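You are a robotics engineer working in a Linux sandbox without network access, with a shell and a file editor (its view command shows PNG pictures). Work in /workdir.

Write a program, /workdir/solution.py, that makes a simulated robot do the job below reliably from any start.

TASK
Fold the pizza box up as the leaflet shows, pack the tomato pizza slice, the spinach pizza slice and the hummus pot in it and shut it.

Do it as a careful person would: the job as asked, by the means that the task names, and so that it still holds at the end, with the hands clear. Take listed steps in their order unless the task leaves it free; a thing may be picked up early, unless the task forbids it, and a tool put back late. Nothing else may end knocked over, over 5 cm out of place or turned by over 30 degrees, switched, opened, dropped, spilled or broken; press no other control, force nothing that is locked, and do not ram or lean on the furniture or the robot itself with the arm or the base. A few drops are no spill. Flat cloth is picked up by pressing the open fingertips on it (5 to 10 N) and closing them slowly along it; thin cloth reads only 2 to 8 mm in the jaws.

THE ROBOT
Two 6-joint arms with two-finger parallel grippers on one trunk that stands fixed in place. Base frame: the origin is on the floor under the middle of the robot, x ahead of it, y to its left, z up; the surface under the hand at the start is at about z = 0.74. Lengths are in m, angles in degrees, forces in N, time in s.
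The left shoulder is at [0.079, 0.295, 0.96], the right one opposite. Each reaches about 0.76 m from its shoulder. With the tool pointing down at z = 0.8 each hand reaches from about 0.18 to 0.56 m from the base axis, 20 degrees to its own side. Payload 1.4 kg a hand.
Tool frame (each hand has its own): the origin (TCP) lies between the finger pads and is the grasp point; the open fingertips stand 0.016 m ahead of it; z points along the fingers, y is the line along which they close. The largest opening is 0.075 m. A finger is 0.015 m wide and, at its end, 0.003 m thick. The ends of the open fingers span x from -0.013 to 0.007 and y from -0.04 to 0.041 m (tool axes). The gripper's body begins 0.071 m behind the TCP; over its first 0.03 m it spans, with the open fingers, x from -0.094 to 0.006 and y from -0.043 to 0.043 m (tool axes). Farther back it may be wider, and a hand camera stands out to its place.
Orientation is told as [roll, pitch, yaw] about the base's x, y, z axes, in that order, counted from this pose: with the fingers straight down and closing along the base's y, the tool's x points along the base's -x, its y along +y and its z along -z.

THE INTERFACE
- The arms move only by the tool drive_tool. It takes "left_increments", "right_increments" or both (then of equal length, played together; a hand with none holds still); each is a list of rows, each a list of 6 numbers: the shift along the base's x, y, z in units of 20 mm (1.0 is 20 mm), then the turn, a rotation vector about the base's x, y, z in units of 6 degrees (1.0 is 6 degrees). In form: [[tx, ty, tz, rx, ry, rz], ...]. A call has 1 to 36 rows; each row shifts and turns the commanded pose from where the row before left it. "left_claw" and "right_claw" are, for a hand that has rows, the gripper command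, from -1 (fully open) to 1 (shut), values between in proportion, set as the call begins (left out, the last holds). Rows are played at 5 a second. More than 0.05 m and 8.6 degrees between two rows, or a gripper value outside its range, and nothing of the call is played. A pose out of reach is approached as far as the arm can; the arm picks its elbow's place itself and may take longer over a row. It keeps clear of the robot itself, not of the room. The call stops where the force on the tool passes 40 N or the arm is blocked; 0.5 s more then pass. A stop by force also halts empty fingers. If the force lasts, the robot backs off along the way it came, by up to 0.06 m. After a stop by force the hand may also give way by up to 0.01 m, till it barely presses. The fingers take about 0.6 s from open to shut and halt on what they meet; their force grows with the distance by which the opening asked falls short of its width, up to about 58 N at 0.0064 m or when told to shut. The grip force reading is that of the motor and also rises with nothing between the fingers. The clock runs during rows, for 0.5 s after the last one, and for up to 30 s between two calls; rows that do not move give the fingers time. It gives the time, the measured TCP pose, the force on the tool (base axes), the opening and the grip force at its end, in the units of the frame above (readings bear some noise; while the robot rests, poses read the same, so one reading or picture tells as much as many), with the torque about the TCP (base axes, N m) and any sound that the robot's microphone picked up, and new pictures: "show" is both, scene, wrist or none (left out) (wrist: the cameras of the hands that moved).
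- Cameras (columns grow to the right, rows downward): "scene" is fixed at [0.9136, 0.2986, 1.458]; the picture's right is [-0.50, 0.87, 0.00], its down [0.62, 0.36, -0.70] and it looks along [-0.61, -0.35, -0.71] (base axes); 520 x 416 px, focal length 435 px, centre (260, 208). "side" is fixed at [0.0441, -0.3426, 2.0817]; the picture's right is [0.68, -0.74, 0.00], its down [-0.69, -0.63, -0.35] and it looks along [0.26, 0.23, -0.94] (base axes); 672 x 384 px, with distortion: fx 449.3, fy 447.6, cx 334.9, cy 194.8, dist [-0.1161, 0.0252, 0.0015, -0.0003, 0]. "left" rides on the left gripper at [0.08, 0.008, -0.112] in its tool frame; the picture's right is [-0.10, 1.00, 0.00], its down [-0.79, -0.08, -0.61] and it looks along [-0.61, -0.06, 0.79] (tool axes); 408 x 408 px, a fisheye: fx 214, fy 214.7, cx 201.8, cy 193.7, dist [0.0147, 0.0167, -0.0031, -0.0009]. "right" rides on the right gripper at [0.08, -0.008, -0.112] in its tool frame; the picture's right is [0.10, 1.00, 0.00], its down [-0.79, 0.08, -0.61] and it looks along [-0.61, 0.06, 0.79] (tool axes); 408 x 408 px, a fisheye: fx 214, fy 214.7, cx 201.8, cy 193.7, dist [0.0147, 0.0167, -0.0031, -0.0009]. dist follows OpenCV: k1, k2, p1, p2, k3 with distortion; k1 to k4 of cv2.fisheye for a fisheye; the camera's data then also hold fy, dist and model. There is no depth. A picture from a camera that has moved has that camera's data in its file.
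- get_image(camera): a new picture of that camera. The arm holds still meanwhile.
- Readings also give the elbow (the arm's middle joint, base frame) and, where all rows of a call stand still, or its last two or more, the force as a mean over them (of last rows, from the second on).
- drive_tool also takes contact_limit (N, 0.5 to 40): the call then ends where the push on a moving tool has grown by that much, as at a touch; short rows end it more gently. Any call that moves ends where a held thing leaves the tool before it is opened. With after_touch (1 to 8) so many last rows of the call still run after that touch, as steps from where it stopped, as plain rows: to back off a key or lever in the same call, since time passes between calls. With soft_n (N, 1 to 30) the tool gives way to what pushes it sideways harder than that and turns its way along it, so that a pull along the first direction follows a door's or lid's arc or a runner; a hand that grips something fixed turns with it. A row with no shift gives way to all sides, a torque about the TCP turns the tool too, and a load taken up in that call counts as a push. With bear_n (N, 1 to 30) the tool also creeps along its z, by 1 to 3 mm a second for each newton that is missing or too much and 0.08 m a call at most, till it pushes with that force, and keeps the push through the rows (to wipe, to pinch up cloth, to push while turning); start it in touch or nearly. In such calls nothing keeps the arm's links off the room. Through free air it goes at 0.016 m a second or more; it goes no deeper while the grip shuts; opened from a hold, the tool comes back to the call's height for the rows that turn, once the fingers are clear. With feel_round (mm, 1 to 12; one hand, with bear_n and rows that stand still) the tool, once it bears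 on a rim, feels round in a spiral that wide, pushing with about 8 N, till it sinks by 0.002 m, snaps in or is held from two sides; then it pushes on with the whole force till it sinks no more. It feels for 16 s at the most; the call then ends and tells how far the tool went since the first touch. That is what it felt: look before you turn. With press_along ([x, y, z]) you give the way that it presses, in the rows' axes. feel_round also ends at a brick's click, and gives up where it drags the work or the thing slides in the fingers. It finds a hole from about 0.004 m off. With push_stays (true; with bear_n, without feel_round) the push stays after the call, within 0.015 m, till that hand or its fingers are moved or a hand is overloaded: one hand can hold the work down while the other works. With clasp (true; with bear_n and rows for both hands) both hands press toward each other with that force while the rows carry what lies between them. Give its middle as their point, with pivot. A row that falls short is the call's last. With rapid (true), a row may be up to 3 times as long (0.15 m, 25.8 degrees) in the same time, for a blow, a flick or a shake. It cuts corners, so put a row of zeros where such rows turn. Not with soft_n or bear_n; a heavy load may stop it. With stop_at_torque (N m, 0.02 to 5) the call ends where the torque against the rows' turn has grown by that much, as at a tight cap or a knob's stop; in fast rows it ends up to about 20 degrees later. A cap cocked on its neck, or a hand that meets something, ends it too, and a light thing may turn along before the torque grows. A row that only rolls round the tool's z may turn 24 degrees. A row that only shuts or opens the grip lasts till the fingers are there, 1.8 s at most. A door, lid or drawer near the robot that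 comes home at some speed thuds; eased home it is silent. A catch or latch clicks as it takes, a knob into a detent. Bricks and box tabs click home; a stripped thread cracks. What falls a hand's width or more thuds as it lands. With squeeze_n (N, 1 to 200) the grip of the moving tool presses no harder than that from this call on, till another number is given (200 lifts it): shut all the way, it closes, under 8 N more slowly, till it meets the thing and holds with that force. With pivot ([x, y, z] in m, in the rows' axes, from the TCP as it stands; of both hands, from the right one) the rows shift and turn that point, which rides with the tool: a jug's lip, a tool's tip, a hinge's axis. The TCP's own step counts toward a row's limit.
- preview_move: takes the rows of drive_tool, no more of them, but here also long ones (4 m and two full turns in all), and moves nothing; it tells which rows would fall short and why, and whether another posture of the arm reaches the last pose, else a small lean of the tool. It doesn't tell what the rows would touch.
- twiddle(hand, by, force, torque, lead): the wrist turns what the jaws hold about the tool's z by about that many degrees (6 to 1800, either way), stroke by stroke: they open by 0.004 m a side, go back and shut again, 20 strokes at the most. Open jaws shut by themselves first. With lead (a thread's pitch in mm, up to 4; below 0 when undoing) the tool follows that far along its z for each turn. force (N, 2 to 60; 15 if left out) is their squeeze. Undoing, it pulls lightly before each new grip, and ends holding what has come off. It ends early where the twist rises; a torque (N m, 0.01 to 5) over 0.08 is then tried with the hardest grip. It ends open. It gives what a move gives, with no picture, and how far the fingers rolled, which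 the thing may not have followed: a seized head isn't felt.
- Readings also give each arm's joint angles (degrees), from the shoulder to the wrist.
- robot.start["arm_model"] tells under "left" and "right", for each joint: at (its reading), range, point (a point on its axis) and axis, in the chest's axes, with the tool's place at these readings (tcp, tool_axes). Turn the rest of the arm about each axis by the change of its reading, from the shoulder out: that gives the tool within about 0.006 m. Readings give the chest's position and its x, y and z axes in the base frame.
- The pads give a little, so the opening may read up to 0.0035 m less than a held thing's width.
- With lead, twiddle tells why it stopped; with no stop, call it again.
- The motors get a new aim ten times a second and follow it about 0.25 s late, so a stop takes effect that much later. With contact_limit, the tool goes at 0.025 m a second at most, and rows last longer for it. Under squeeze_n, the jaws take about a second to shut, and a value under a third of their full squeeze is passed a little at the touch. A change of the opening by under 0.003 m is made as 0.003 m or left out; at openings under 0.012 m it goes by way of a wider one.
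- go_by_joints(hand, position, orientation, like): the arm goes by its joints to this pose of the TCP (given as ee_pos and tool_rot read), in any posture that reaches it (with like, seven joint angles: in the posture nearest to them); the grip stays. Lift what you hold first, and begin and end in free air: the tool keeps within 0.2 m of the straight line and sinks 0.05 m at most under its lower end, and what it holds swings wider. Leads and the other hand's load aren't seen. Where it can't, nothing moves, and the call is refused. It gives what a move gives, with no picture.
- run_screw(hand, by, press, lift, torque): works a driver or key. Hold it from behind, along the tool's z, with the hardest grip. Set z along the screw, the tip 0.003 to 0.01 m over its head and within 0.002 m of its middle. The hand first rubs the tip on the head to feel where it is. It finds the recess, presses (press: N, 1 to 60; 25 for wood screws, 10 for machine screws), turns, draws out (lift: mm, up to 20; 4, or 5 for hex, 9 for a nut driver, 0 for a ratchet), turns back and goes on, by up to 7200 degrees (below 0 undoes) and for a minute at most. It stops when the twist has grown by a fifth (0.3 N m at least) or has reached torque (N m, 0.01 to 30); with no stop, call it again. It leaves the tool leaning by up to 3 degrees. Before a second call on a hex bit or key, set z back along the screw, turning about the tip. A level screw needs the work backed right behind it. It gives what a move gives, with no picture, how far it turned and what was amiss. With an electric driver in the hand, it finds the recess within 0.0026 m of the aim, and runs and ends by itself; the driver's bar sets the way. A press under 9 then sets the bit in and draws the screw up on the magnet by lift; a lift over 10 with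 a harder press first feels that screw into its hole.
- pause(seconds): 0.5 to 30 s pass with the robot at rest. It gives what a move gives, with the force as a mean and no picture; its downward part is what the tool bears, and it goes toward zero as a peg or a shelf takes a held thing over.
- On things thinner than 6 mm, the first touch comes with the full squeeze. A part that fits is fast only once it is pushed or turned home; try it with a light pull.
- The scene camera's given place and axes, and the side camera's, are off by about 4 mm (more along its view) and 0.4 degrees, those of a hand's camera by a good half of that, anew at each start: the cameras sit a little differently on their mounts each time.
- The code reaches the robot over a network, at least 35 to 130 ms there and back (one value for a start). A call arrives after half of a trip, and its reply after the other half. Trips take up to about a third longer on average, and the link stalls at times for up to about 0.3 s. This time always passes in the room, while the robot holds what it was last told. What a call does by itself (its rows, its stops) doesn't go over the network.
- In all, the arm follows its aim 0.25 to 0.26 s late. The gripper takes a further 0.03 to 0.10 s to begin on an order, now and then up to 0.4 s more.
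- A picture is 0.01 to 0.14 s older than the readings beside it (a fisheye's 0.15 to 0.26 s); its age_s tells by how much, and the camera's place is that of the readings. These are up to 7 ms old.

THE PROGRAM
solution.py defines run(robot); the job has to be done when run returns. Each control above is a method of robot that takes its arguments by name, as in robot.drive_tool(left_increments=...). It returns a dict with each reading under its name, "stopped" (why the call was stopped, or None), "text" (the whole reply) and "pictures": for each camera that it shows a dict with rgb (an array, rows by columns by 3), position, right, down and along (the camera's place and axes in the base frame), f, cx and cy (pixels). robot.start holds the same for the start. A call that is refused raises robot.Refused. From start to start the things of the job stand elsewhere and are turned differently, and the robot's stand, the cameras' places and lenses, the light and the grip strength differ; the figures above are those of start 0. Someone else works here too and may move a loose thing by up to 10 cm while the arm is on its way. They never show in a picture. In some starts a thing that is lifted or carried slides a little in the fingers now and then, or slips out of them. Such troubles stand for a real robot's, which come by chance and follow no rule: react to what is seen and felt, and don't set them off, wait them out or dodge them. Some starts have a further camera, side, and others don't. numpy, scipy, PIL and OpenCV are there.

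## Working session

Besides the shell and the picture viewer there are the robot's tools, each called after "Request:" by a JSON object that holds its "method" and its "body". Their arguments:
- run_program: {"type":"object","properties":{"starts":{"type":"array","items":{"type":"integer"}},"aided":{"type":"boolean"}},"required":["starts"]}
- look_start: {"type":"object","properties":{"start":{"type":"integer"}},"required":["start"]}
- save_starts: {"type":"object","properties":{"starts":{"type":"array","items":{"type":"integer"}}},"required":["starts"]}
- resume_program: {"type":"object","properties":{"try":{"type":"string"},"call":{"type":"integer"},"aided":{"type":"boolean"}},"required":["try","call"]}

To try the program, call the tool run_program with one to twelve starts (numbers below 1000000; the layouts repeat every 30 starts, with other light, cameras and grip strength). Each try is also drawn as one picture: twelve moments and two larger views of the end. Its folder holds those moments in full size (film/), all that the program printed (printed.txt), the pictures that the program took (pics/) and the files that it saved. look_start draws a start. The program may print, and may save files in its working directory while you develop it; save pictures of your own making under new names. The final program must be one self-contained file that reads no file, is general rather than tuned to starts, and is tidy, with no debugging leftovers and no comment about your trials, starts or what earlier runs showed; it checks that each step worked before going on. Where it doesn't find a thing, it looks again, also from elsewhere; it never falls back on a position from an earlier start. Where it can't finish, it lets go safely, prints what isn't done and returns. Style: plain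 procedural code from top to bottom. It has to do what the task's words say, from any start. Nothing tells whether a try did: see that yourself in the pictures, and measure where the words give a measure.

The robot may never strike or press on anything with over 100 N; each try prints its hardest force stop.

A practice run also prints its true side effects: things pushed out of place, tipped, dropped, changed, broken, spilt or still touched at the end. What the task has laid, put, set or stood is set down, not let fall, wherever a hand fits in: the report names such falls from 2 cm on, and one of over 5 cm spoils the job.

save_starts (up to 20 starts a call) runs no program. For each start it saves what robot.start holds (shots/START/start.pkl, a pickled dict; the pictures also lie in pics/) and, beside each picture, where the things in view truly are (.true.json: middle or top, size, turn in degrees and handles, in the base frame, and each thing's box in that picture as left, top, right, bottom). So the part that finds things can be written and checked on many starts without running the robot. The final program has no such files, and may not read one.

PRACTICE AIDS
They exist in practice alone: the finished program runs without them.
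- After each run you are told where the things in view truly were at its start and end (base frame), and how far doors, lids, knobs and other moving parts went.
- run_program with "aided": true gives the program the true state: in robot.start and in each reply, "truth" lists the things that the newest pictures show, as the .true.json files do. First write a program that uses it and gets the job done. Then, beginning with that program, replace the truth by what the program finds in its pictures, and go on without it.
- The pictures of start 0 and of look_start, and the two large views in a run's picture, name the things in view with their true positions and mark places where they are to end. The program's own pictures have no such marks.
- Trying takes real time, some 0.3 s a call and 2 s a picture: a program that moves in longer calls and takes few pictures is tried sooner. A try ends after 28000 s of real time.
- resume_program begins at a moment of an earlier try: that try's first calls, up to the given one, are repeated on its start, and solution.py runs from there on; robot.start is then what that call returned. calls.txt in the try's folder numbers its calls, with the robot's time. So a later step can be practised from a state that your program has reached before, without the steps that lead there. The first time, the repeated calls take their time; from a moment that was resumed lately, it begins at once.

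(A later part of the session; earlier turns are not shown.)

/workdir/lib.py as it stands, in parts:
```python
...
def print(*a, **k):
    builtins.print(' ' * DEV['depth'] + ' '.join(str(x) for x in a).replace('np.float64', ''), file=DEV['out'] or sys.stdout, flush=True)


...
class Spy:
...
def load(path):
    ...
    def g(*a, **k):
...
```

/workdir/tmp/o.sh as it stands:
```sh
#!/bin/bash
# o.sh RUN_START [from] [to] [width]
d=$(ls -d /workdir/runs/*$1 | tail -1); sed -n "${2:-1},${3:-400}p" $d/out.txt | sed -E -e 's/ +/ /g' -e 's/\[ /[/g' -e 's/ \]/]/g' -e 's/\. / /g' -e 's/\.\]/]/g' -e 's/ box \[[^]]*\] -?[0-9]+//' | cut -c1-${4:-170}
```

```bash
cd /workdir; tmp/o.sh 117_start13 1 2000 170 | sed -n '/> fetch hummus/,/food#27/p' | cut -c1-150 | grep -v " tip \[.*J3 *$"
```

```text
 > fetch hummus pot
 grip -111.0 [657.2 14] 90 23
 > draw_in hummus pot
 touch rating 3.2 ('left', array([4.7, -1.6, -0])) z [0.54, -0.55, -0.64] x [-0.45, 0.46, -0.77]
 rise -0.2
 touch -1.9 after 2
 tip [-14.5 3.3 1.9] J3 61
 tip [-27.2 8.2 1] J3 68
 tip [-46.3 16.5 -17.5] J3 74
 dragged [-79.8 26.6 0] tip [612 35.8 741.2] true [0.656, 0.011, 0.75]
 rise 0.2
 grip -111.0 [661.3 18.2] 90 23
 > draw_in hummus pot
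 touch rating 2.0 ('left', array([4.7, -1.6, -0])) z [0.54, -0.54, -0.64] x [-0.45, 0.46, -0.77]
 rise -2.7
 touch -1.7 after 2
 tip [-14.1 4 1.8] J3 61
 tip [-44.1 15.1 -17.8] J3 70
 dragged [-79.8 26.6 0] tip [616.5 38.4 740.9] true [0.639, 0.019, 0.763]
 food#18 hummus 0.50 MISSED err [-3 12]
 food#19 hummus 1.65 err [-1 3]
 grip -1.4 [637.8 21.7] 0 31
 > draw_in hummus pot
 touch rating 1.1 ('right', array([4.5, -2.2, -0])) z [0.57, 0.32, -0.75] x [-0.49, 0.87, -0.0]
 food#20 hummus 0.62 err [19 16]
 rise 17.1
 touch 15.5 after 1
 dragged [-53.2 26.6 0] tip [652.1 37.8 778.7] true [0.64, 0.02, 0.763]
 rise 1.4
 grip -0.1 [643.8 31] 0 31
 > draw_in hummus pot
 touch rating 1.4 ('right', array([4.5, -2.2, -0])) z [0.57, 0.32, -0.75] x [-0.49, 0.87, -0.0]
 rise -1.5
 touch 15.4 after 1
 dragged [-53.2 26.6 0] tip [653 38 778.6] true [0.64, 0.02, 0.763]
 rise 2.7
 grip -0.1 [641 30] 0 31
 > draw_in hummus pot
 touch rating 2.3 ('right', array([4.5, -2.2, -0])) z [0.57, 0.32, -0.75] x [-0.49, 0.87, -0.0]
 rise -1.0
 touch 11.5 after 1
 tip [-39.4 1.6 -35.7] J3 57
 dragged [-53.2 26.6 0] tip [606.6 34.1 737.8] true [0.641, -0.075, 0.763]
 food#26 hummus 0.29 MISSED err [-14 14]
 food#27 hummus 0.62 err [-208 -33]
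 > fetch hummus pot
 grip 5.4 [359.2 -138.2] -60 23
 > pick hummus pot 23
 food#44 hummus 0.15 MISSED err [-216 55]
 food#45 hummus 0.77 err [-290 -65]
 grip 2.9 [350.7 -139.5] -120 23
 > pick hummus pot 23
 food#46 hummus 0.20 MISSED err [-354 -117]
 food#47 hummus 0.73 err [-290 -69]
 grip 3.8 [351 -144] -75 23
 > pick hummus pot 23
 food#48 hummus 0.22 MISSED err [-192 32]
 food#49 hummus 0.80 err [-290 -65]
 grip 2.3 [351.5 -139.5] -120 23
 > draw_in hummus pot
 touch rating -1.0 ('left', array([-0., 5., -0])) z [0.17, -0.26, -0.95] x [-0.53, 0.79, -0.31]
 food#50 hummus 0.12 MISSED err [-194 24]
 food#51 hummus 0.78 err [-290 -66]
 grip 2.6 [350.7 -140.8] -120 23
 > pick hummus pot 23
 food#52 hummus 0.20 MISSED err [-361 -123]
 food#53 hummus 0.70 err [-290 -66]
 grip 2.4 [351 -141] -120 23
 > pick hummus pot 23
 food#54 hummus 0.22 MISSED err [-366 -133]
 food#55 hummus 0.71 err [-290 -64]
 grip 3.1 [350.7 -138.8] -120 23
 > pick hummus pot 23
 food#56 hummus 0.23 MISSED err [-349 -75]
 food#57 hummus 0.75 err [-290 -66]
 grip 2.6 [350.7 -141] -120 23
 > draw_in hummus pot
 touch rating -1.0 ('left', array([-0., 5., -0])) z [0.17, -0.26, -0.95] x [-0.52, 0.79, -0.31]
 food#58 hummus 0.14 MISSED err [-327 -44]
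 food#59 hummus 0.73 err [-289 -66]
 grip 3.0 [352.2 -141] -60 23
 > pick hummus pot 23
 food#60 hummus 0.19 MISSED err [-217 54]
 food#61 hummus 0.77 err [-294 -71]
 grip 7.1 [346.7 -145.5] -120 27
 > pick hummus pot 27
 food#62 hummus 0.26 MISSED err [-363 -125]
 food#63 hummus 0.72 err [-290 -69]
 grip 4.1 [350.7 -144.3] -75 23
 > pick hummus pot 23
 food#64 hummus 0.20 MISSED err [-193 32]
 food#65 hummus 0.69 err [-294 -72]
 grip 6.7 [347.2 -147] -120 27
 > draw_in hummus pot
 touch rating -2.5 ('left', array([-0., 5., -0])) z [0.28, -0.43, -0.86] x [-0.92, 0.13, -0.36]
 food#66 hummus 0.16 MISSED err [-351 -59]
 food#67 hummus 0.77 err [-289 -65]
 food#68 hummus 0.77 err [-292 -70]
 look#80 left 0.75 corr [-1 -1 0] err [2 2] 0.4 {back: 26, nw: 80, lid: -2, fbe: 82} OFF {back: 34/26, nw: 88/80}
 t [-23.1 -39.2] 89
saved 12_pack_next at call 1020 t 1966.9
> pack_next 
 station pack 0.410 0.012 2 cost 5, here 151
 > carry_box 
 look#81 right 0.88 corr [-0 -1 1] err [2 1] 0.3 OFF {nw: 88/80}
 look#82 right,scene,side 0.90 corr [-0 -0 -1] err [3 1] -0.0 OFF {nw: 88/80}
 station pack 0.410 0.025 2 cost 6, here 225
 > carry_box 
 look#83 right 0.88 corr [0 -0 1] err [2 1] 0.0 OFF {nw: 88/80}
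 look#84 right,scene,side 0.91 corr [-0 0 -1] err [2 0] 0.5 OFF {nw: 87/80}
 > fetch spinach pizza slice
 grip -111.0 [687.4 -91.1] -84 0
 > draw_in spinach pizza slice
 touch rating -0.9 ('right', array([4.3, -40.8, 0])) z [0.56, 0.19, -0.81] x [0.32, -0.95, -0.0]
 food#70 spinac 0.49 MISSED err [6 13] 6
 food#71 spinac 1.55 err [3 1] 0
 grip -111.0 [688.7 -91.2] -85 0
 > draw_in spinach pizza slice
 touch rating -1.1 ('right', array([0., -0., 0])) z [0.62, 0.21, -0.75] x [-0.32, 0.95, -0.0]
 rise 3.2
 touch -2.6 after 2
 tip [-10.2 8.1 1.1] J3 56
 tip [-20.4 15.3 1.2] J3 60
 tip [-29 21.1 1.1] J3 64
 tip [-39.3 26.6 1.2] J3 68
 dragged [-39.9 26.6 0] tip [652.9 -47.6 756.6] true [0.65, -0.065, 0.747]
 rise 0.3
 grip -111.0 [656.6 -51.4] -85 0
 > draw_in spinach pizza slice
 touch rating 3.5 ('right', array([0., -0., 0])) z [0.54, 0.23, -0.81] x [-0.38, 0.92, -0.0]
 rise -0.7
 touch -3.3 after 2
 tip [-9.8 6.1 1.3] J3 60
 tip [-19.9 14.1 1.7] J3 63
 tip [-31.4 21 1.6] J3 68
 tip [-40.2 25.9 1.4] J3 70
 dragged [-39.9 26.6 0] tip [613.1 -21.1 755.8] true [0.614, -0.038, 0.747]
 rise 0.7
 grip -111.0 [619.7 -25.3] -84 0
 > draw_in spinach pizza slice
 touch rating 6.5 ('left', array([0., -0., 0])) z [0.51, -0.3, -0.81] x [-0.5, -0.86, -0.0]
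 rise 0.2
 touch 1.9 after 1
 tip [-8 7.1 1.3] J3 63
 tip [-17.5 12.2 1.2] J3 69
 dragged [-17.9 11.6 -0] tip [601.6 -25.5 760.9] true [0.614, -0.038, 0.748]
 rise 4.0
 grip -111.0 [619.4 -30.3] -84 0
 > draw_in spinach pizza slice
 touch rating 2.0 ('right', array([0., -0., 0])) z [0.53, 0.26, -0.81] x [-0.82, 0.39, -0.42]
 rise -1.1
 touch -3.8 after 2
 tip [-10.6 4.9 1.7] J3 56
 tip [-22.8 8.9 1.5] J3 61
 tip [-34.6 13.3 1.4] J3 66
 tip [-44.9 18.2 1.4] J3 70
 tip [-56 22.6 1.3] J3 73
 dragged [-54.3 21.7 0] tip [561.8 -5.2 754.7] true [0.563, -0.014, 0.747]
 rise -1.4
 grip -10.6 [564.8 -2.1] -85 35
 > draw_in spinach pizza slice
 touch rating -0.9 ('left', array([0., -0., 0])) z [0.38, -0.23, -0.9] x [-0.77, 0.46, -0.44]
 rise -0.3
 touch -8.9 after 2
 tip [-7.5 1 2.1] J3 46
 tip [-18 4.7 2] J3 54
 tip [-29.1 7.7 2.5] J3 61
 tip [-38.7 10.5 2.1] J3 67
 tip [-49.3 12.3 2.4] J3 72
 dragged [-53.2 13.3 0] tip [517.8 3.7 749.4] true [0.516, 0.001, 0.746]
 rise -1.6
 grip 9.8 [519.1 6] -83 28
 > pick spinach pizza slice 28
 rise -3.2
 rise -1.3
 touch -0.1 after 1
 (box [370 22] 7) high -0.1 off [-2.1 0] l at [110.9 -19.1 2.1] F [0 0 -1.5] w 66.0/0 {back: 28}
 shut l at [111.4 -19.4 3] F [0 0 0] w 43.2/4 
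 > put spinach pizza slice 28
 gap [-140.3 42.9 49.9] turn [-0.6 1.7 86.7] lead [12.9 -36 53.1 -20.4 41.7 92.7] steps [14 17 14 14 14 14 8 14 9 9 8 8 8 8 8 8 8 8 8 8 12 8 8 8 8 19 
 STOPPED stopped in row 10 (left hand): the held thing left the tool; the commanded pose is now the
 look#85 left 0.61 corr [7 1 6] err [41 -5] -5.4 OFF {nw: 87/80, fw: 97/92}
 in hand [-36.6 35.4] 0.0 was -2.1 to [-26 29]
 food#88 spinac 1.55 err [2 1] -2
 look#86 left 0.87 the box has been moved
 ! Halted the box has been moved
> clear_hands 
look#87 left,right,scene,side 0.94 corr [0 -0 -1] [-5 -1 8] err [4 1] -0.2 
> pack_next 
 station pack 0.390 0.062 -18 cost 161, here 644
 station pack 0.410 0.000 6 cost 3, here 644
 grip 2.3 [348.7 -145] -60 23
 > pick hummus pot 23
 food#89 hummus 0.18 MISSED err [-207 -220]
 food#90 hummus 0.62 err [-56 -5]
 grip 3.8 [422 49.5] 30 27
 > pick hummus pot 27
 look#88 left 0.84 corr [1 0 1] err [3 2] -0.1 
 food#91 hummus 0.26 MISSED err [-62 1]
 food#92 hummus 0.32 MISSED err [-136 -5]
 food#93 hummus 0.64 err [-56 -6]
 grip 4.3 [422 48] 30 23
 > pick hummus pot 23
 look#89 left 0.84 corr [-0 -0 0] err [3 2] -0.1 OFF {fw: 96/92}
 food#94 hummus 0.27 MISSED err [-57 -38]
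 food#95 hummus 0.32 MISSED err [-137 -3]
 food#96 hummus 0.65 err [-56 -4]
 grip 4.4 [422 49.7] 30 27
 > draw_in hummus pot
 touch rating 7.9 ('left', array([5., -0., -0])) z [0.54, -0.37, -0.75] x [-0.04, 0.89, -0.46]
 food#97 hummus 0.37 MISSED err [-149 -12]
 food#98 hummus 0.70 err [-56 4]
 grip 1.7 [421.5 58.2] -15 23
 > pick hummus pot 23
 look#90 left 0.85 corr [-1 -0 0] err [4 1] -0.3 
 food#99 hummus 0.22 MISSED err [-62 12]
 food#100 hummus 0.45 MISSED err [-95 -1]
 food#101 hummus 0.61 err [-57 4]
 grip 2.4 [420.7 58.2] -30 27
 > pick hummus pot 27
 look#91 left 0.81 corr [0 1 -0] err [4 1] -0.1 
 food#102 hummus 0.20 MISSED err [-63 -29]
 food#103 hummus 0.51 MISSED err [-157 -9]
 food#104 hummus 0.65 err [-53 -61]
 grip 2.5 [425.2 -6.5] -15 23
 > pick hummus pot 23
 look#92 left 0.71 corr [1 -1 1] err [3 1] 0.0 
 food#105 hummus 0.41 MISSED err [-53 -58]
 food#106 hummus 0.57 err [-109 -1]
 rise 0.0
 grip 9.4 [368.5 53] -90 23
 > draw_in hummus pot
 touch rating 11.1 ('left', array([-5., -0., -0])) z [0.14, -0.11, -0.98] x [-0.77, 0.62, -0.17]
 food#107 hummus 0.34 MISSED err [-161 -15]
 food#108 hummus 0.66 err [-85 -125]
 grip 2.3 [393 -71] 15 23
 > pick hummus pot 23
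 food#109 hummus 0.41 MISSED err [-98 -126]
 food#110 hummus 0.66 err [-55 -7]
 grip 3.8 [422.5 47.2] 30 23
 > pick hummus pot 23
 look#93 left 0.84 corr [-1 0 -0] err [3 2] -0.1 
 food#111 hummus 0.26 MISSED err [-57 -38]
 food#112 hummus 0.30 MISSED err [-138 -5]
 food#113 hummus 0.64 err [-57 -5]
 grip 3.7 [420.5 49] 30 23
 > pick hummus pot 23
 look#94 left 0.84 corr [0 -0 -0] err [3 2] -0.2 
 food#114 hummus 0.27 MISSED err [-58 -37]
 food#115 hummus 0.34 MISSED err [-99 -21]
 food#116 hummus 0.64 err [-56 -6]
 grip 4.3 [422 48] 30 23
 > draw_in hummus pot
 touch rating 7.1 ('left', array([5., -0., -0])) z [0.54, -0.37, -0.75] x [-0.03, 0.89, -0.46]
 food#117 hummus 0.37 MISSED err [-151 -12]
 food#118 hummus 0.64 err [-54 1]
 grip 0.9 [517.2 9.5] -93 35
 > pick spinach pizza slice 35
 rise 0.5
 rise -0.4
 touch 1.3 after 1
 high 1.3 off [-3.5 -0.2] l at [145.3 -29.4 2.6] F [0 0 -1.5] w 66.0/0 
 shut l at [145.6 -29.8 3.4] F [0 0 0] w 42.1/4 
 > lay_aside spinach pizza slice 35
 aside [378 190] -90 18.2
 touch 0.1 after 1
 set 0.1 l at [23.4 159.6 2.7] F [0 0 -1.5] w 42.1/4 
 food#122 spinac 0.87 err [6 15] 179
 rise 0.8
 station pack 0.410 0.025 6 cost 6, here 817
 > carry_box 
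 look#95 right 0.78 corr [-3 3 -2] err [5 0] -0.3 
 look#96 right,scene,side 0.88 corr [-1 1 -1] err [3 0] -0.4 
 station pack 0.410 0.025 6 cost 6, here 4
 > fetch spinach pizza slice
 grip 30.6 [375.8 197.3] -90 7
 > pick spinach pizza slice 7
 rise -0.5
 rise -0.9
 touch -1.2 after 1
 (box [409 21] 6) high -1.2 off [0.1 -2] l at [-19.5 166.2 1.1] F [0 0 -1.5] w 66.0/0 
 shut l at [-19.4 166.4 1.5] F [0 0 0] w 42.3/9 
 > put spinach pizza slice 7
 look#97 left 0.90 corr [0 0 -0] err [4 1] -0.6 
 in hand [-0.4 2.2] 0.93 was 0.1 to [-26 29]
 touch -0.0 after 1
 set -0.0 l at [-24.2 28 3.6] F [0 0 -1.5] w 41.2/4 
 look#98 left 0.88 corr [-0 -1 -1] err [4 2] -0.5 
 t [-24.3 -38.7] 89
 s [-25.6 26.3] -90
 food#128 hummus 0.46 MISSED err [-59 11]
 food#129 hummus 0.15 MISSED err [-35 86]
saved 13_pack_next at call 1299 t 2545.2
> pack_next 
 food#130 hummus 0.78 err [-157 -165]
 > fetch hummus pot
 grip 1.4 [359.5 -106.8] 0 23
 > pick hummus pot 23
 food#131 hummus 0.36 MISSED err [-111 -191]
 food#132 hummus 0.72 err [-157 -164]
 grip 2.1 [359.5 -106] -30 27
 > pick hummus pot 27
 food#133 hummus 0.31 MISSED err [-113 -143]
 food#134 hummus 0.73 err [-158 -165]
 grip 2.3 [358 -107] -75 23
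 > pick hummus pot 23
 food#135 hummus 0.20 MISSED err [-65 -65]
 food#136 hummus 0.70 err [-158 -162]
 grip 2.7 [358 -104.5] -90 23
 > draw_in hummus pot
 touch rating -2.8 ('left', array([-0., 5., -0])) z [0.45, -0.62, -0.64] x [-0.38, 0.52, -0.77]
 food#137 hummus 0.18 MISSED err [-254 -186]
 food#138 hummus 0.71 err [-157 -164]
 grip 2.0 [359.5 -106.5] -75 27
 > pick hummus pot 27
 food#139 hummus 0.20 MISSED err [-65 -68]
 food#140 hummus 0.68 err [-158 -163]
 grip 2.2 [358 -105.3] -75 23
 > pick hummus pot 23
 food#141 hummus 0.21 MISSED err [-66 -64]
 food#142 hummus 0.67 err [-155 -167]
 grip 3.3 [361.5 -109.3] -105 23
 > pick hummus pot 23
 food#143 hummus 0.22 MISSED err [-219 -188]
 food#144 hummus 0.72 err [-158 -164]
 grip 2.2 [358 -106] -75 23
 > draw_in hummus pot
 touch rating -3.2 ('left', array([-0., 5., -0])) z [0.49, -0.33, -0.81] x [-0.67, 0.45, -0.59]
 food#145 hummus 0.40 MISSED err [-154 -167]
 food#146 hummus 0.77 err [-157 -168]
 grip 3.5 [358.7 -109.5] -105 23
 > pick hummus pot 23
 food#147 hummus 0.21 MISSED err [-221 -189]
 food#148 hummus 0.72 err [-155 -166]
 grip 2.8 [361 -108.3] 0 23
 > pick hummus pot 23
 food#149 hummus 0.34 MISSED err [-127 -196]
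 food#150 hummus 0.77 err [-158 -165]
 grip 2.0 [358.2 -107.3] -75 23
 > pick hummus pot 23
 food#151 hummus 0.21 MISSED err [-66 -64]
 food#152 hummus 0.74 err [-157 -166]
 grip 2.1 [358.7 -107.5] 0 23
 > draw_in hummus pot
 touch rating -3.2 ('right', array([-0., 5., -0])) z [0.15, 0.09, -0.98] x [-0.83, -0.53, -0.17]
 food#153 hummus 0.47 MISSED err [-157 -151]
 food#154 hummus 0.60 err [-329 172]
 food#155 hummus 0.70 err [-157 -164]
 look#99 left 0.89 corr [0 1 -0] err [4 2] 0.3 {back: 26, nw: 77} 
 t [-23.2 -38.8] 89
 s [-24.9 27.1] -90
saved 14_pack_next at call 1383 t 2689.9
> pack_next 
 station pack 0.410 0.062 2 cost 12, here 295
 > carry_box 
 look#100 right 0.76 corr [-0 -0 0] err [6 2] 0.3 
 look#101 right,scene,side 0.86 corr [-1 -1 -2] err [3 0] 0.1 
 > fetch hummus pot
 grip 9.5 [359.5 -105.8] -105 23
 > pick hummus pot 23
 food#158 hummus 0.23 MISSED err [-199 -134]
 food#159 hummus 2.06 err [1 -2]
 grip 11.1 [552 63.2] 0 23
 > pick hummus pot 23
 rise -2.0
 food#161 hummus 0.50 MISSED err [0 9]
 rise 0.0
 touch 0.4 after 1
 food#163 hummus 0.22 MISSED err [33 20]
 (box [412 56] 1) high 0.4 off [-1.1 0.5] l at [141.2 14 1.7] F [0 0 -1.5] w 69.9/0 
 shut l at [141 15.2 2.1] F [0 0 0] w 50.8/6 
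 > put hummus pot 23
 look#102 left 0.77 corr [-0 -3 1] err [4 1] 0.2 
 in hand [-0.7 -0.5] 0.71 was -1.1 to [55 17]
 touch 1.1 after 1
 set 1.1 l at [59.6 15.6 5.5] F [0 0 -1.5] w 50.8/6 
 look#103 left 0.89 corr [1 2 -2] err [4 1] 0.2 
 t [-24.1 -38.1] 89
 s [-24.6 27.8] -89
 h [55.2 13.7] 0
saved 15_pack_next at call 1431 t 2793.3
t [-25 -39 11] 90 | s [-25 27 10] 90 | h [56 15 13] 151
> shut_lid 
 station shut 0.410 -0.050 -2 cost 3, here 0
 > carry_box 
 look#104 right 0.74 corr [1 0 1] err [4 1] 0.2 
 look#105 right,scene,side 0.92 corr [2 -0 -2] err [2 1] -0.3 
 > lower_lid 
 look#106 left 0.87 corr [-2 -1 3] err [2 1] -0.1 
 look#107 right 0.85 corr [-1 -3 3] err [4 6] 0.5 
 (box [410 -51] -2) [-214 131 33 0 0 0] r at [2.7 -213.7 135] F [0 0.3 0.3] w 0.0/38 {back: 46, lid: 1}
 [-166 164 38 0 0 0] r at [0.4 -166.7 164.9] F [0 0.4 0.2] w 0.0/39 {back: 61}
 [-122 181 40 0 0 0] r at [1.1 -123 182.8] F [0 0.5 0.1] w 0.0/38 {back: 75, lid: 4}
 [-119 114 42 0 1 -0] r at [-0.9 -123.3 113] F [0 0.8 -0.5] w 0.0/38 {nbe: 88, back: 69, fbe: 88}
 [-115 116 45 75 1 0] r at [-0.2 -118 114.5] F [0 1 0] w 75.0/0 {back: 72}
 [-66 119 46 75 2 -1] r at [-0.4 -66.8 119] F [-0 2 -1.1] w 75.0/0 {nbe: 90, back: 90, lid: 15, fbe: 90}
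 [-48 112 46 75 2 -2] r at [-1 -50.3 108.6] F [0 1.7 -1.6] w 75.0/0 {lid: 33}
 [-33 101 44 75 1 -2] r at [-0.3 -40.9 102.8] F [0 1.2 -2] w 75.0/0 {lid: 41}
 (box [415 -42] -1) [-24 91 42 75 1 -2] r at [3.7 -32.8 102.4] F [0 0.8 -2.2] w 75.0/0 
 (box [416 -39] -1) [-22 89 42 75 1 -2] r at [4 -29.6 102.6] F [0 0.8 -2] w 75.0/0 
 (box [417 -35] -1) [-21 87 40 75 1 -2] r at [5.8 -25.9 102.9] F [0 0.8 -2] w 75.0/0 
 look#108 left 0.74 corr [-3 -0 0] err [-1 -1] 1.2 OFF {nbe: 85/91, lid: 61/41, fbe: 83/90}
 > tuck 
 (box [416 -26] -1) [61 45 1] want [83.3 118.3] l at [-0.4 82.6 117.4] F [-0 0.1 -0.1] w 0.0/39 
 r at [4.9 -38.1 104.4] F [0 -0.2 -1.4] w 75.0/0 
 [61 56 1] want [81.4 112.8] l at [-1.9 82.6 107] F [-0.1 -0.1 -0.2] w 0.0/39 
 r at [3.6 -36.6 103.9] F [0 -0.1 -1.5] w 75.0/0 
 [61 66 1] want [78.6 107.7] l at [-1.4 77.4 104.2] F [-0.1 -0.4 -0.7] w 0.0/39 
 r at [4.2 -37.7 103.3] F [0.1 0.4 -1.5] w 75.0/0 
 [61 77 1] want [74.8 103.2] l at [-0.8 73.2 101.1] F [-0.2 -0.9 -0.9] w 0.0/39 
 r at [3.5 -36.3 103.3] F [0.1 0.7 -1.5] w 75.0/0 
 [61 87 1] want [70.3 99.5] l at [-2.9 66.3 97.2] F [-0.2 -1.1 -0.7] w 0.0/40 
 r at [4.4 -37 103.3] F [0.1 1 -1.4] w 75.0/0 
 [61 98 1] want [65.3 96.6] l at [-0.9 59.4 97.1] F [-0.2 -1.4 -0.5] w 0.0/39 
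 r at [3.6 -35.5 103.5] F [0.1 1.4 -1.4] w 75.0/0 
 [61 108 1] want [59.8 94.8] l at [-1.6 53.5 96.7] F [-0.2 -1.5 -0] w 0.0/39 
 r at [4.8 -37.6 103.3] F [0 1.9 -1.4] w 75.0/0 
 look#109 left 0.77 corr [-1 1 -2] err [-4 3] 1.0 OFF {nbe: 85/90, lid: 68/41, fbe: 83/90, flap: 122/44}
 lever 23.72377326831276 86.66165915972067 68.26951650460393 121.90503023304095
 (box [417 -15] -1) [65 107 4] want [62.1 92.3] l at [-6 49.8 98.4] F [0.1 -2.5 -0.3] w 0.0/39 
 r at [6.8 -31.6 103.1] F [-0.1 2.7 -3.7] w 75.0/0 
 (box [417 -12] -1) [69 107 4] want [64.6 82.3] l at [1.3 51.4 89.8] F [-0 -2.4 0.1] w 0.0/39 
 r at [7.2 -28.7 101.8] F [-0.1 2.5 -4] w 75.0/0 
 [73 107 4] want [66.4 72.2] l at [-0.8 55 81.9] F [0.1 -2.9 -0.1] w 0.0/39 {flap: 49}
 r at [7.2 -28.2 101.3] F [0 3 -4.9] w 75.0/0 
 (box [418 -9] -1) [77 107 4] want [67.6 61.9] l at [3 55.9 72.7] F [0.1 -2.7 0] w 0.0/39 {flap: 62}
 r at [7.6 -25.2 101.3] F [0.2 3.5 -6] w 75.0/0 
 [81 107 4] want [68 51.6] l at [4.9 55.3 64.7] F [0 -2.9 -0] w 0.0/39 {flap: 71}
 r at [7.7 -24.6 101] F [0.5 4.4 -6.4] w 75.0/0 
 [81 105 5] want [68.8 51.6] l at [4.5 55.9 63.9] F [-0.1 -2.8 -0.4] w 0.0/39 
 r at [7.4 -24.2 100.9] F [0.7 4.9 -7.9] w 75.0/0 
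 [81 95 5] want [73 51.8] l at [-3.3 64 54.1] F [-0 -2.2 -0.6] w 0.0/39 {flap: 45}
 r at [7.6 -23.3 101.1] F [1 4.8 -7.9] w 75.0/0 
 (box [418 -6] -1) ease l at [-4.2 61.9 54.9] F [-0 -1.1 -0.3] w 0.0/39 
 ease l at [-4.4 61.4 55] F [0 0 0] w 0.0/39 
 left off r at [10.6 -30.3 97.6] F [0 0 -5] w 75.0/0 
 press 5 r at [10.1 -31.2 92] F [-0 0.5 -5] w 75.0/0 
 (box [419 6] -1) press 6 r at [10.6 -22.3 89.5] F [-0 0.5 -6] w 75.0/0 
 look#110 left,right,scene,side 0.67 corr [3 2 3] [1 -2 -2] err [2 -32] -0.3 {nbe: 86, back: 44, lid: 20, fbe: 86} OFF {back: 64/44, lid: 8/20, flap: 
saved 16_shut_lid at call 1519 t 2944.3
> shut_lid 
 station shut 0.410 -0.050 -2 cost 3, here 74
 > carry_box 
 look#111 right 0.77 corr [-4 -2 -3] err [3 -16] -0.1 {back: 41, nw: 88} OFF {back: 58/41, nw: 79/88, lid: 4/20, flap: 75/45}
 look#112 right,scene,side 0.85 corr [0 5 1] err [3 0] -0.0 OFF {back: 51/41, nw: 79/88, lid: 4/20, flap: 78/45}
 > lower_lid 
 look#113 left 0.89 corr [0 -2 2] err [2 1] 0.3 OFF {back: 49/41, nw: 79/88, lid: 8/20, flap: 78/45}
 look#114 right 0.75 corr [-2 1 2] err [3 3] 0.2 OFF {back: 49/41, nw: 79/88, lid: 8/20, flap: 78/45}
 (box [411 -30] -1) [-166 164 38 0 0 0] r at [1.5 -165.2 166.6] F [-0 0.4 0.2] w 0.0/39 
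 [-122 181 40 0 0 0] r at [-0.3 -120.9 182.8] F [0 0.5 0.1] w 0.0/38 {back: 59, lid: 23}
 [-113 116 42 0 1 -0] r at [-2.3 -112.3 114] F [-0 0.8 -0.5] w 0.0/39 
 [-109 117 45 75 1 0] r at [0.3 -111.1 117.2] F [0 1 0] w 74.7/0 {nbe: 88}
 [-66 119 46 75 2 -1] r at [-1.2 -63.6 119.1] F [0 2 -1.1] w 74.7/0 {back: 82, lid: 28, fbe: 89}
 [-48 112 46 75 2 -2] r at [-1.8 -46.4 109.8] F [-0 1.7 -1.6] w 75.0/0 {nbe: 90, back: 90, lid: 31}
 [-33 101 44 75 1 -2] r at [-1.5 -32.3 99.5] F [-0 1.2 -2] w 75.0/0 {lid: 46}
 [-24 91 42 75 1 -2] r at [-1.4 -23.7 88.6] F [-0 0.8 -2.2] w 75.0/0 {lid: 59}
 [-22 89 42 75 1 -2] r at [-1.7 -22.6 87.3] F [-0 0.8 -2] w 75.0/0 
 [-21 87 40 75 1 -2] r at [-1.4 -20.6 83.5] F [-0 0.8 -2] w 75.0/0 {lid: 65}
 look#115 left 0.81 corr [-0 -0 -2] err [1 0] 0.6 OFF {nbe: 84/90, nw: 81/88, fbe: 84/90, flap: 78/44}
 > tuck 
 [64 74 1] want [78.6 95.7] l at [-1 87.8 90.2] F [0 -0.8 -0] w 0.0/40 {flap: 66}
 r at [0.3 -19.5 84.2] F [0 0.6 -1.3] w 75.0/0 
 [64 80 1] want [76.2 93.6] l at [-1 82.9 88.4] F [0 -1.6 -0.1] w 0.0/39 {flap: 74}
 r at [0.5 -19.8 84.6] F [0.1 1.6 -1.5] w 74.7/0 
 [64 85 1] want [73.7 91.7] l at [-0.9 80.5 86.2] F [0 -2.5 -0.1] w 0.0/40 {flap: 79}
 r at [0.2 -19.8 84.9] F [0.2 2.6 -1.7] w 74.7/0 
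 [64 91 1] want [70.9 90.1] l at [-1.1 76.3 84] F [-0 -3.1 0] w 0.0/39 {lid: 63, flap: 86}
 r at [0.1 -19.6 85.1] F [0.2 3.3 -1.8] w 74.7/0 
 [64 97 1] want [68.1 88.7] l at [-1.1 72.2 83.4] F [-0.1 -3.6 0.2] w 0.0/39 {flap: 93}
 r at [0.2 -19.1 86] F [0.3 3.8 -1.9] w 74.7/0 
 [64 102 1] want [65.1 87.7] l at [-1.6 67.5 83.8] F [-0.1 -4 0.2] w 0.0/40 {flap: 101}
 r at [0.4 -18.6 86.5] F [0.4 4.2 -2] w 74.7/0 
 (box [412 -27] 0) [64 108 1] want [62 87] l at [-1.3 59.8 83.3] F [-0.2 -3.9 0.8] w 0.0/39 {lid: 60, flap: 114}
 r at [0.4 -18 87.4] F [0.4 4.2 -2.1] w 74.7/0 
 look#116 left 0.91 corr [1 -1 2] err [2 -2] -0.4 OFF {nbe: 84/90, nw: 82/88, fbe: 84/90}
 lever 38.0 87.24567021223612 63.623205782283634 110.6094112829985
 [61 107 4] want [61.8 88.4] l at [-1.4 58.7 89.7] F [-0.2 -3.1 0.5] w 0.0/40 
 r at [-0.4 -19.9 89.1] F [0.4 3 -4.2] w 75.0/1 
 [64 107 4] want [63.8 79.3] l at [-1.7 61.4 78.8] F [-0.1 -2.8 0.3] w 0.0/40 {lid: 65, flap: 111}
 r at [-0.1 -18.1 85.5] F [0.4 2.6 -4.2] w 75.0/1 
 [68 107 4] want [65.4 70.1] l at [-1.4 64.8 69.1] F [-0 -2.7 0] w 0.0/39 
 r at [-0.4 -14.6 80.9] F [0.4 2.3 -4.1] w 75.0/0 
 [72 107 4] want [66.3 60.9] l at [-1.3 66.1 59.6] F [0.1 -2.7 -0] w 0.0/40 {lid: 70}
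 r at [0 -12.8 78] F [0.4 2.5 -4.2] w 75.0/0 
 [75 107 4] want [66.7 51.6] l at [-1.5 65.4 51.1] F [0.2 -2.8 -0.2] w 0.0/40 {lid: 74}
 r at [-0.2 -11.7 73.7] F [0.4 2.8 -4.4] w 74.7/0 
 [75 105 5] want [68 51.6] l at [-1.3 67.4 48.9] F [0.2 -2.4 0.2] w 0.0/40 
 r at [-0.3 -11.5 73] F [0.4 2.4 -5.9] w 75.0/0 
 [75 95 5] want [74.6 52.4] l at [0.3 71.2 50.5] F [0 -1.1 0.6] w 0.0/39 {flap: 108}
 r at [-0.3 -10.7 72.8] F [0.4 1.1 -5.8] w 75.0/0 
 ease l at [-0.7 70 49.9] F [0 -0.5 0.3] w 0.0/39 
 (box [412 -24] 0) ease l at [-1 69.6 49.8] F [0 0 0] w 0.0/39 
 (box [412 -18] 0) left off r at [2 -13.4 71.6] F [0 0 -5] w 75.0/1 {back: 86, lid: 79, flap: 53}
 press 5 r at [1.6 -8.4 61.3] F [0 0.5 -5] w 75.0/0 {back: 90, lid: 85, flap: 46}
 press 6 r at [1.5 -8.3 60.4] F [0 0.5 -6] w 74.7/0 {flap: 41}
 look#117 left,right,scene,side 0.90 corr [1 0 -3] [1 2 -0] err [2 1] 0.2 {nbe: 87, back: 67, lid: 51, flap: 53} OFF {back: 53/67}
saved 17_shut_lid at call 1612 t 3113.4
> shut_lid 
 station shut 0.410 -0.050 -2 cost 3, here 44
 > carry_box 
 look#118 right 0.59 the box has been moved
 ! Halted the box has been moved
 ! Halted the box has been moved
> clear_hands 
look#119 left,right,scene,side 0.91 corr [1 -0 -2] [-0 -5 8] err [2 2] -0.1 {back: 51, nw: 86, fw: 88} OFF {fw: 94/88}
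> shut_lid 
 station shut 0.410 -0.025 2 cost 2, here 106
 > carry_box 
 look#120 right 0.50 the box has been moved
 ! Halted the box has been moved
 ! Halted the box has been moved
> clear_hands 
look#121 left,right,scene,side 0.89 corr [0 0 -0] [-1 -0 3] err [3 1] 0.3 {fbe: 86, fw: 86} OFF {fw: 94/86}
NOT DONE lid
> clear_hands 
end: call 1645 t 3214.9 real 2154 s cpu 412 s
```

```bash
cd /workdir; sed -n '/^def raise_lid_parts/,$p' src/f_fold.py; sed -n '/^def start_panel/,/^def raise_side/p' src/f_fold.py; sed -n '/^def press_down/,/^def park/p' src/e_place.py
```

```text
def raise_lid_parts():
    for name, along, stage in (("near wing", -220, "near wing"), ("far wing", -220, "lid"), ("flap", 0, "lid")):
        start_panel(name, along, stage)
    place_box("lid")
    approach("right", spot((60, -260, 110), facing(90, 12)))
    press_down("left", 0, -58, facing(0, -20), 26)
    for name, pull in zip(WINGS, (2.5, -2.5)):
        if STARTED <= world["angles"][name] < 84:
            brace("left", (pull, 0, -26))
            sweep(name, -187, facing(90, 12), 162 if world["angles"][name] < 70 else 167)
            look("right", shift=0.004)
    if STARTED <= world["angles"]["flap"] < 32:
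        brace("left", (0, -2, -26))
        sweep("flap", 0, facing(), 100)
        look("right", shift=0.004)
    let_up("left")
    return min(world["angles"][name] for name in WINGS) >= 84 and world["angles"]["flap"] >= 32


def raise_back():
    """Take the lid by its flap and swing it up, taut, so that the back wall folds; then bend the flap in."""
    crease = (0, 0, 30)

    def at(angle, lean, back=0):
        return spot((-20, -81.5 - 202.7 * cosd(angle), 1.3 + 202.7 * sind(angle)), facing(0, lean, 30), (0, 0, 30 + back))

    start = world["angles"]["back"] + 0.76 * world["angles"]["lid"]
    lean = np.interp(start, [0, 45], [15, -5])
    approach("right", at(start, lean, 80), 105 + 3 * start, jaws=66, squeeze_n=200)
    look("right")
    move("right", at(start, lean, 2), step=0.01)
    settle("right", at(start, lean, 1), 2)
    follow("right", [at(start, lean)] * 8, jaws=0, squeeze_n=30)
    for name, angle in (("back", 40), ("lid", 2), ("flap", 45)):
        expect(name, angle, 15)
    way = [(start, lean, 4, 0)] + [row for row in [(20, 8, 4, 0.6), (45, -2, 4, 0.9), (70, -12, 4, 1)] if row[0] > start + 5]
    for rows in stretches(way + [(97, -22, 4, 1.2), (97, -22, 4, 1.2), (70, -28, 2, 0), (48, -52, 2, -1), (48, -25, 1, -0.5), (48, -5, 0, 0)], 9):
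        if opening("right") > 1.2:
            follow("right", [at(*row[:2]) for row in rows], [(0, *(pull * ray(180 - a) + lift * ray(90 - a))) for a, _, pull, lift in rows], crease)
    stay("right", 3, jaws=60, squeeze_n=200)
    move("right", true_pose("right") @ pose([0, 0, -0.06]))
    look("right")


def stand_back():
    place_box("lid")
    press_down("left", 0, -10, facing(0, -27, 8), 18)
    raise_back()
    let_up("left")
    return world["angles"]["back"] >= 28
def start_panel(name, along, stage):
    for inside in (5, 7.5, 3):
        if world["angles"][name] < STARTED:
            place_box(stage)
            park("left")
            first_lift(name, along, inside)


def sweep(name, along, axes, top):
    """With the outer finger, push a started panel over to an angle from which it springs back to where it belongs."""
    C, length, width = crease_frame(name, along)
    finger = (7 * (abs(axes[2, 0]) > 0.1), np.sign(axes[:, 1] @ C[:3, 0]) * WIDEST / 2, 16)
    axes, start, bias = turn(4 * C[:3, 1]) @ axes, world["angles"][name], 0.0
    edge = length * ray(start) + 1.3 * ray(start - 90)
    lap = min(14.0, edge[1])                           # how far the fingertip reaches down past the edge
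    grip = min(3.8, 1.5 + 2.5 * cosd(start))

    def at(out, up):
        return spot(apply(C, mm(out + bias, 0, up)) * 1000, axes, finger)

    def here():
        return apply(inverse(C), where("right", finger) / 1000)[::2] * 1000 - [bias, 0]

    def state():
        """The panel's angle as the fingertip tells it, and how far from the crease that bears on it."""
        out, up = here()
        if out > 1.3:
            return np.degrees(np.arctan2(up + lap, out) + 1.3 / length), np.clip(up if out < 8 else length, length - lap - 6, length - lap)
        return np.degrees(np.arctan2(up, out) + 1.3 / np.hypot(out, up)), np.hypot(out, up)

    def place(angle, lever):
        return 1.3 * ray(angle - 90) + (length * ray(angle) - [0, lap] if angle < 90 else lever * ray(angle))

    def force(angle, lever, extra):
        moment = 0.88 * width * ramp(angle - start, -4, 17 + 0.56 * start) + 150 * (name in SIDES) * ramp(angle, 133, 142)
        if angle >= 90:
            return (moment / lever + extra) * ray(angle + 90) - ray(angle) * np.clip(1 + 0.4 * (lever - length + 10), 0.5, 3)
        inward = max(moment / length / max(sind(angle), 0.85), grip * (angle < 60)) + extra * max(sind(angle), 0.65)
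        return np.array([-1, np.clip(((moment / length + extra) / inward - sind(angle)) / max(cosd(angle), 0.5), -0.3, 0.3)]) * inward

    def go(places, forces, fade):
        follow("right", [at(*p) for p in places], np.array(forces) @ C[:3, [0, 2]].T, finger, fade=fade)

    touch = edge - [0, lap]
    approach("right", at(edge[0] + 13, 70), jaws=WIDEST, squeeze_n=200)
    look("right")
    move("right", at(*edge + [13, 10]), step=0.01)
    settle("right", at(*edge + [13, 10]), 2)
    move("right", at(*touch + [12, 1]), step=0.005, push=(0, 0, 0))
    expect(name, start, 90)
    go([touch + [max(0, 12 - 3 * k), 0] for k in range(9)], [(-grip * ramp(k, 3, 6), 0) for k in range(9)], 1)
    if start < 35:
        correct("right", raised(true_pose("right"), max(0, -here()[1])), true_joints("right"))
        bias = np.clip(here()[0] - edge[0], -6, 3)
    extra, checks = 0.8, [70, 115] * (name in WINGS)
    for _ in range(40):
        if checks and (state()[0] > checks[0] or extra > 3):
            track(**{name: state()[0]})
            look("right", shift=0.005)
            checks, bias = checks[1:], 0.0
            print("felt", state())
            expect(name, start, 90)
        angle, lever = state()
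        if angle > top - 2 or extra > 4.4:
            break
        step = np.clip(0.6 * (top - angle), 4, 11)
        angles = angle + step * np.array([0.33, 0.67, 1])
        go([place(a, lever) for a in angles], [force(a, lever, extra) for a in angles], 2)
        DEV['peek'] and peek("right", f"felt {state()[0]:.0f} here {here()} extra {extra:.1f}", finger)
        extra = np.clip(0.95 * extra + 0.07 * (0.8 * step - state()[0] + angle), -2, 4.5)
    angle, lever = state()
    print(f"swept to {angle:.0f} lever {lever:.0f} extra {extra:.1f}")
    angles = np.linspace(angle, max(sprung_back(angle) - 2, 60), 7)[1:]
    go([place(a, lever) for a in angles], [force(a, lever, 0) * share for a, share in zip(angles, np.linspace(0.6, 0, 6))], 1)
    (out, up), bias = place(angles[-1], lever), 0.0
    move("right", at(out + 12, up + 6), at(out + 14, 90), step=0.01)
    expect(name, sprung_back(angle), 25)


def raise_side(name, stage, lifts, hold, tilt):
def press_down(hand, u, v, axes, press, jaws=0):
    """Set the fingertips on a flat part of the box and bear down on it."""
    approach(hand, spot((u, v, 95), axes), jaws=jaws, squeeze_n=200)
    look(hand)
    move(hand, spot((u, v, 15), axes))
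    settle(hand, spot((u, v, 15), axes), 2)
    move(hand, spot((u, v, 4.5), axes), step=0.004, push=(0, 0, 0))
    follow(hand, [spot((u, v, 4.5), axes)] * 4, (0, 0, -press / 2))
    brace(hand, (0, 0, -press))
    if np.linalg.norm(where(hand) - (u, v, 4)) > 20:
        raise Halted("the hand did not come down on the box")


def brace(hand, force):
    lean_on(hand, wrench(true_pose(hand), TIP, force))


def let_up(hand, height=100):
    T = true_pose(hand)
    follow(hand, [T] * 4 + [raised(T, 3), raised(T, 8)])
    move(hand, lifted(T, height))


def park(hand, **options):
```

```bash
cd /workdir; cat > tmp/potdrag.py <<'EOF'
import sys, glob, re, numpy as np
for d in sorted(sum((glob.glob('/workdir/runs/' + p) for p in sys.argv[1:]), [])):
    try: T = open(d + '/out.txt').read()
    except Exception: continue
    for blk in T.split('> draw_in hummus')[1:5]:
        blk = re.split(r'\n *(?:grip|>)', blk)[0]
        m = re.search(r"touch rating (\S+) \('(\w+)'.* z \[(.*?)\] x \[(.*?)\]", blk); g = re.search(r'dragged \[(.*?)\] tip \[(.*?)\] true \[(.*?)\]', blk)
        if not (m and g): continue
        z = np.array(eval(m[3])); x = np.array(eval(m[4]))
        tips = re.findall(r'tip \[(.*?)\] J3 (\d+)', blk)
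        last = np.array(tips[-1][0].split(), float) if tips else np.zeros(3)
        tip = np.array(g[2].split(), float); true = np.array(eval(g[3])) * 1000
        print(d.split('/')[-1].ljust(12), m[2][0], 'tilt %.0f' % np.degrees(np.arccos(-z[2])), 'xz %.2f' % x[2], 'went %.0f dz %.0f' % (np.hypot(*last[:2]), last[2]), 'pot-tip', (true[:2] - tip[:2]).round(0), 'z', true[2], 'J3', tips[0][1] if tips else '')
EOF
python3 tmp/potdrag.py '11[247]_start*' '10[04]_start*' | sort -k4,4n | cut -c1-110 | awk '$4>=30'; python3 - <<'EOF'
import glob, json, numpy as np, pickle
out=[]
for k in range(30):
    try: s=pickle.load(open(f'/workdir/shots/{k}/start.pkl','rb'))
    except Exception as e: continue
    t={}
    for f in glob.glob(f'/workdir/shots/{k}/pics/*.true.json'):
        for x in (lambda j: j if isinstance(j,list) else j.get('things',j))(json.load(open(f))): t[x['name']]=x
    r=[]
    for n in ('hummus pot','spinach pizza slice','tomato pizza slice'):
        if n in t:
            c=np.array(t[n].get('centre',t[n].get('middle')))[:2]; r.append('%s %d/%d'%(n[0],1000*np.hypot(*(c-[.06,.3])),1000*np.hypot(*(c-[.06,-.3]))))
    out.append(f"{k}: "+' '.join(r[:2]))
print(' | '.join(out))
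EOF
```

```text
114_start20  l tilt 31 xz -0.52 went 30 dz 1 pot-tip [  2. -15.] z 750.0 J3 76
114_start23  l tilt 31 xz -0.52 went 29 dz 2 pot-tip [ -5. -14.] z 750.0 J3 55
114_start2   l tilt 36 xz -0.42 went 28 dz 2 pot-tip [-4.  7.] z 750.0 J3 70
114_start23  l tilt 36 xz -0.00 went 72 dz 3 pot-tip [  3. -24.] z 750.0 J3 54
114_start6   l tilt 36 xz -0.59 went 80 dz 3 pot-tip [ -4. -12.] z 750.0 J3 57
114_start7   r tilt 36 xz -0.00 went 35 dz 0 pot-tip [-10. -19.] z 750.0 J3 56
117_start4   l tilt 36 xz -0.59 went 29 dz 0 pot-tip [-18.  12.] z 750.0 J3 60
117_start9   r tilt 36 xz -0.00 went 52 dz 2 pot-tip [ 2. -5.] z 750.0 J3 65
114_start18  l tilt 41 xz -0.66 went 26 dz 2 pot-tip [  0. -12.] z 750.0 J3 76
114_start19  l tilt 41 xz -0.66 went 52 dz 3 pot-tip [ 4. -7.] z 750.0 J3 69
114_start2   r tilt 41 xz -0.46 went 81 dz 2 pot-tip [-9.  5.] z 750.0 J3 63
114_start23  l tilt 41 xz -0.66 went 78 dz 3 pot-tip [ -5. -16.] z 750.0 J3 55
114_start6   l tilt 41 xz -0.00 went 78 dz 4 pot-tip [ -1. -16.] z 750.0 J3 52
117_start13  r tilt 41 xz -0.00 went 0 dz 0 pot-tip [-12. -18.] z 763.0 J3 
117_start13  r tilt 41 xz -0.00 went 0 dz 0 pot-tip [-13. -18.] z 763.0 J3 
104_start22  l tilt 42 xz -0.67 went 0 dz 0 pot-tip [ -3. -13.] z 750.0 J3 
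112_start13  l tilt 42 xz -0.47 went 36 dz -29 pot-tip [-25.  36.] z 750.0 J3 61
112_start18  l tilt 42 xz -0.67 went 28 dz 1 pot-tip [-5. -4.] z 750.0 J3 75
112_start23  l tilt 42 xz -0.47 went 75 dz 3 pot-tip [ 9. -6.] z 750.0 J3 52
112_start25  l tilt 42 xz -0.67 went 56 dz 1 pot-tip [-7. -3.] z 750.0 J3 65
104_start28  l tilt 50 xz -0.54 went 0 dz 0 pot-tip [ 63. -17.] z 763.0 J3 
112_start13  l tilt 50 xz -0.77 went 50 dz -18 pot-tip [ 16. -18.] z 763.0 J3 58
112_start24  l tilt 50 xz -0.00 went 81 dz 2 pot-tip [-10.  -2.] z 750.0 J3 40
112_start24  l tilt 50 xz -0.77 went 53 dz -19 pot-tip [11. 10.] z 763.0 J3 55
117_start13  l tilt 50 xz -0.77 went 47 dz -18 pot-tip [ 22. -19.] z 763.0 J3 61
117_start13  l tilt 50 xz -0.77 went 49 dz -18 pot-tip [ 44. -25.] z 750.0 J3 61
117_start8   r tilt 58 xz -0.00 went 54 dz 2 pot-tip [-4. -4.] z 750.0 J3 64
0: h 523/750 s 387/559 | 1: h 334/526 s 455/559 | 2: h 669/638 s 586/636 | 3: h 562/756 s 459/576 | 4: h 586/743 s 463/716 | 5: h 559/674 s 365/587 | 6: h 684/786 s 578/629 | 7: h 584/639 s 675/717 | 8: h 622/701 s 489/588 | 9: h 600/638 s 500/561 | 10: h 390/640 s 584/761 | 11: h 567/689 s 560/573 | 12: h 567/779 s 458/629 | 13: h 658/670 s 738/659 | 14: h 584/634 s 433/585 | 15: h 421/619 s 191/609 | 16: h 254/601 s 464/524 | 17: h 579/655 s 411/570 | 18: h 608/714 s 706/827 | 19: h 631/677 s 494/586 | 20: h 548/743 s 494/634 | 21: h 517/724 s 421/580 | 22: h 637/795 s 476/728 | 23: h 666/818 s 552/631 | 24: h 703/802 s 563/670 | 25: h 619/652 s 472/558 | 26: h 563/711 s 502/585 | 27: h 484/638 s 367/465 | 28: h 676/772 s 553/645 | 29: h 360/526 s 544/663
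```

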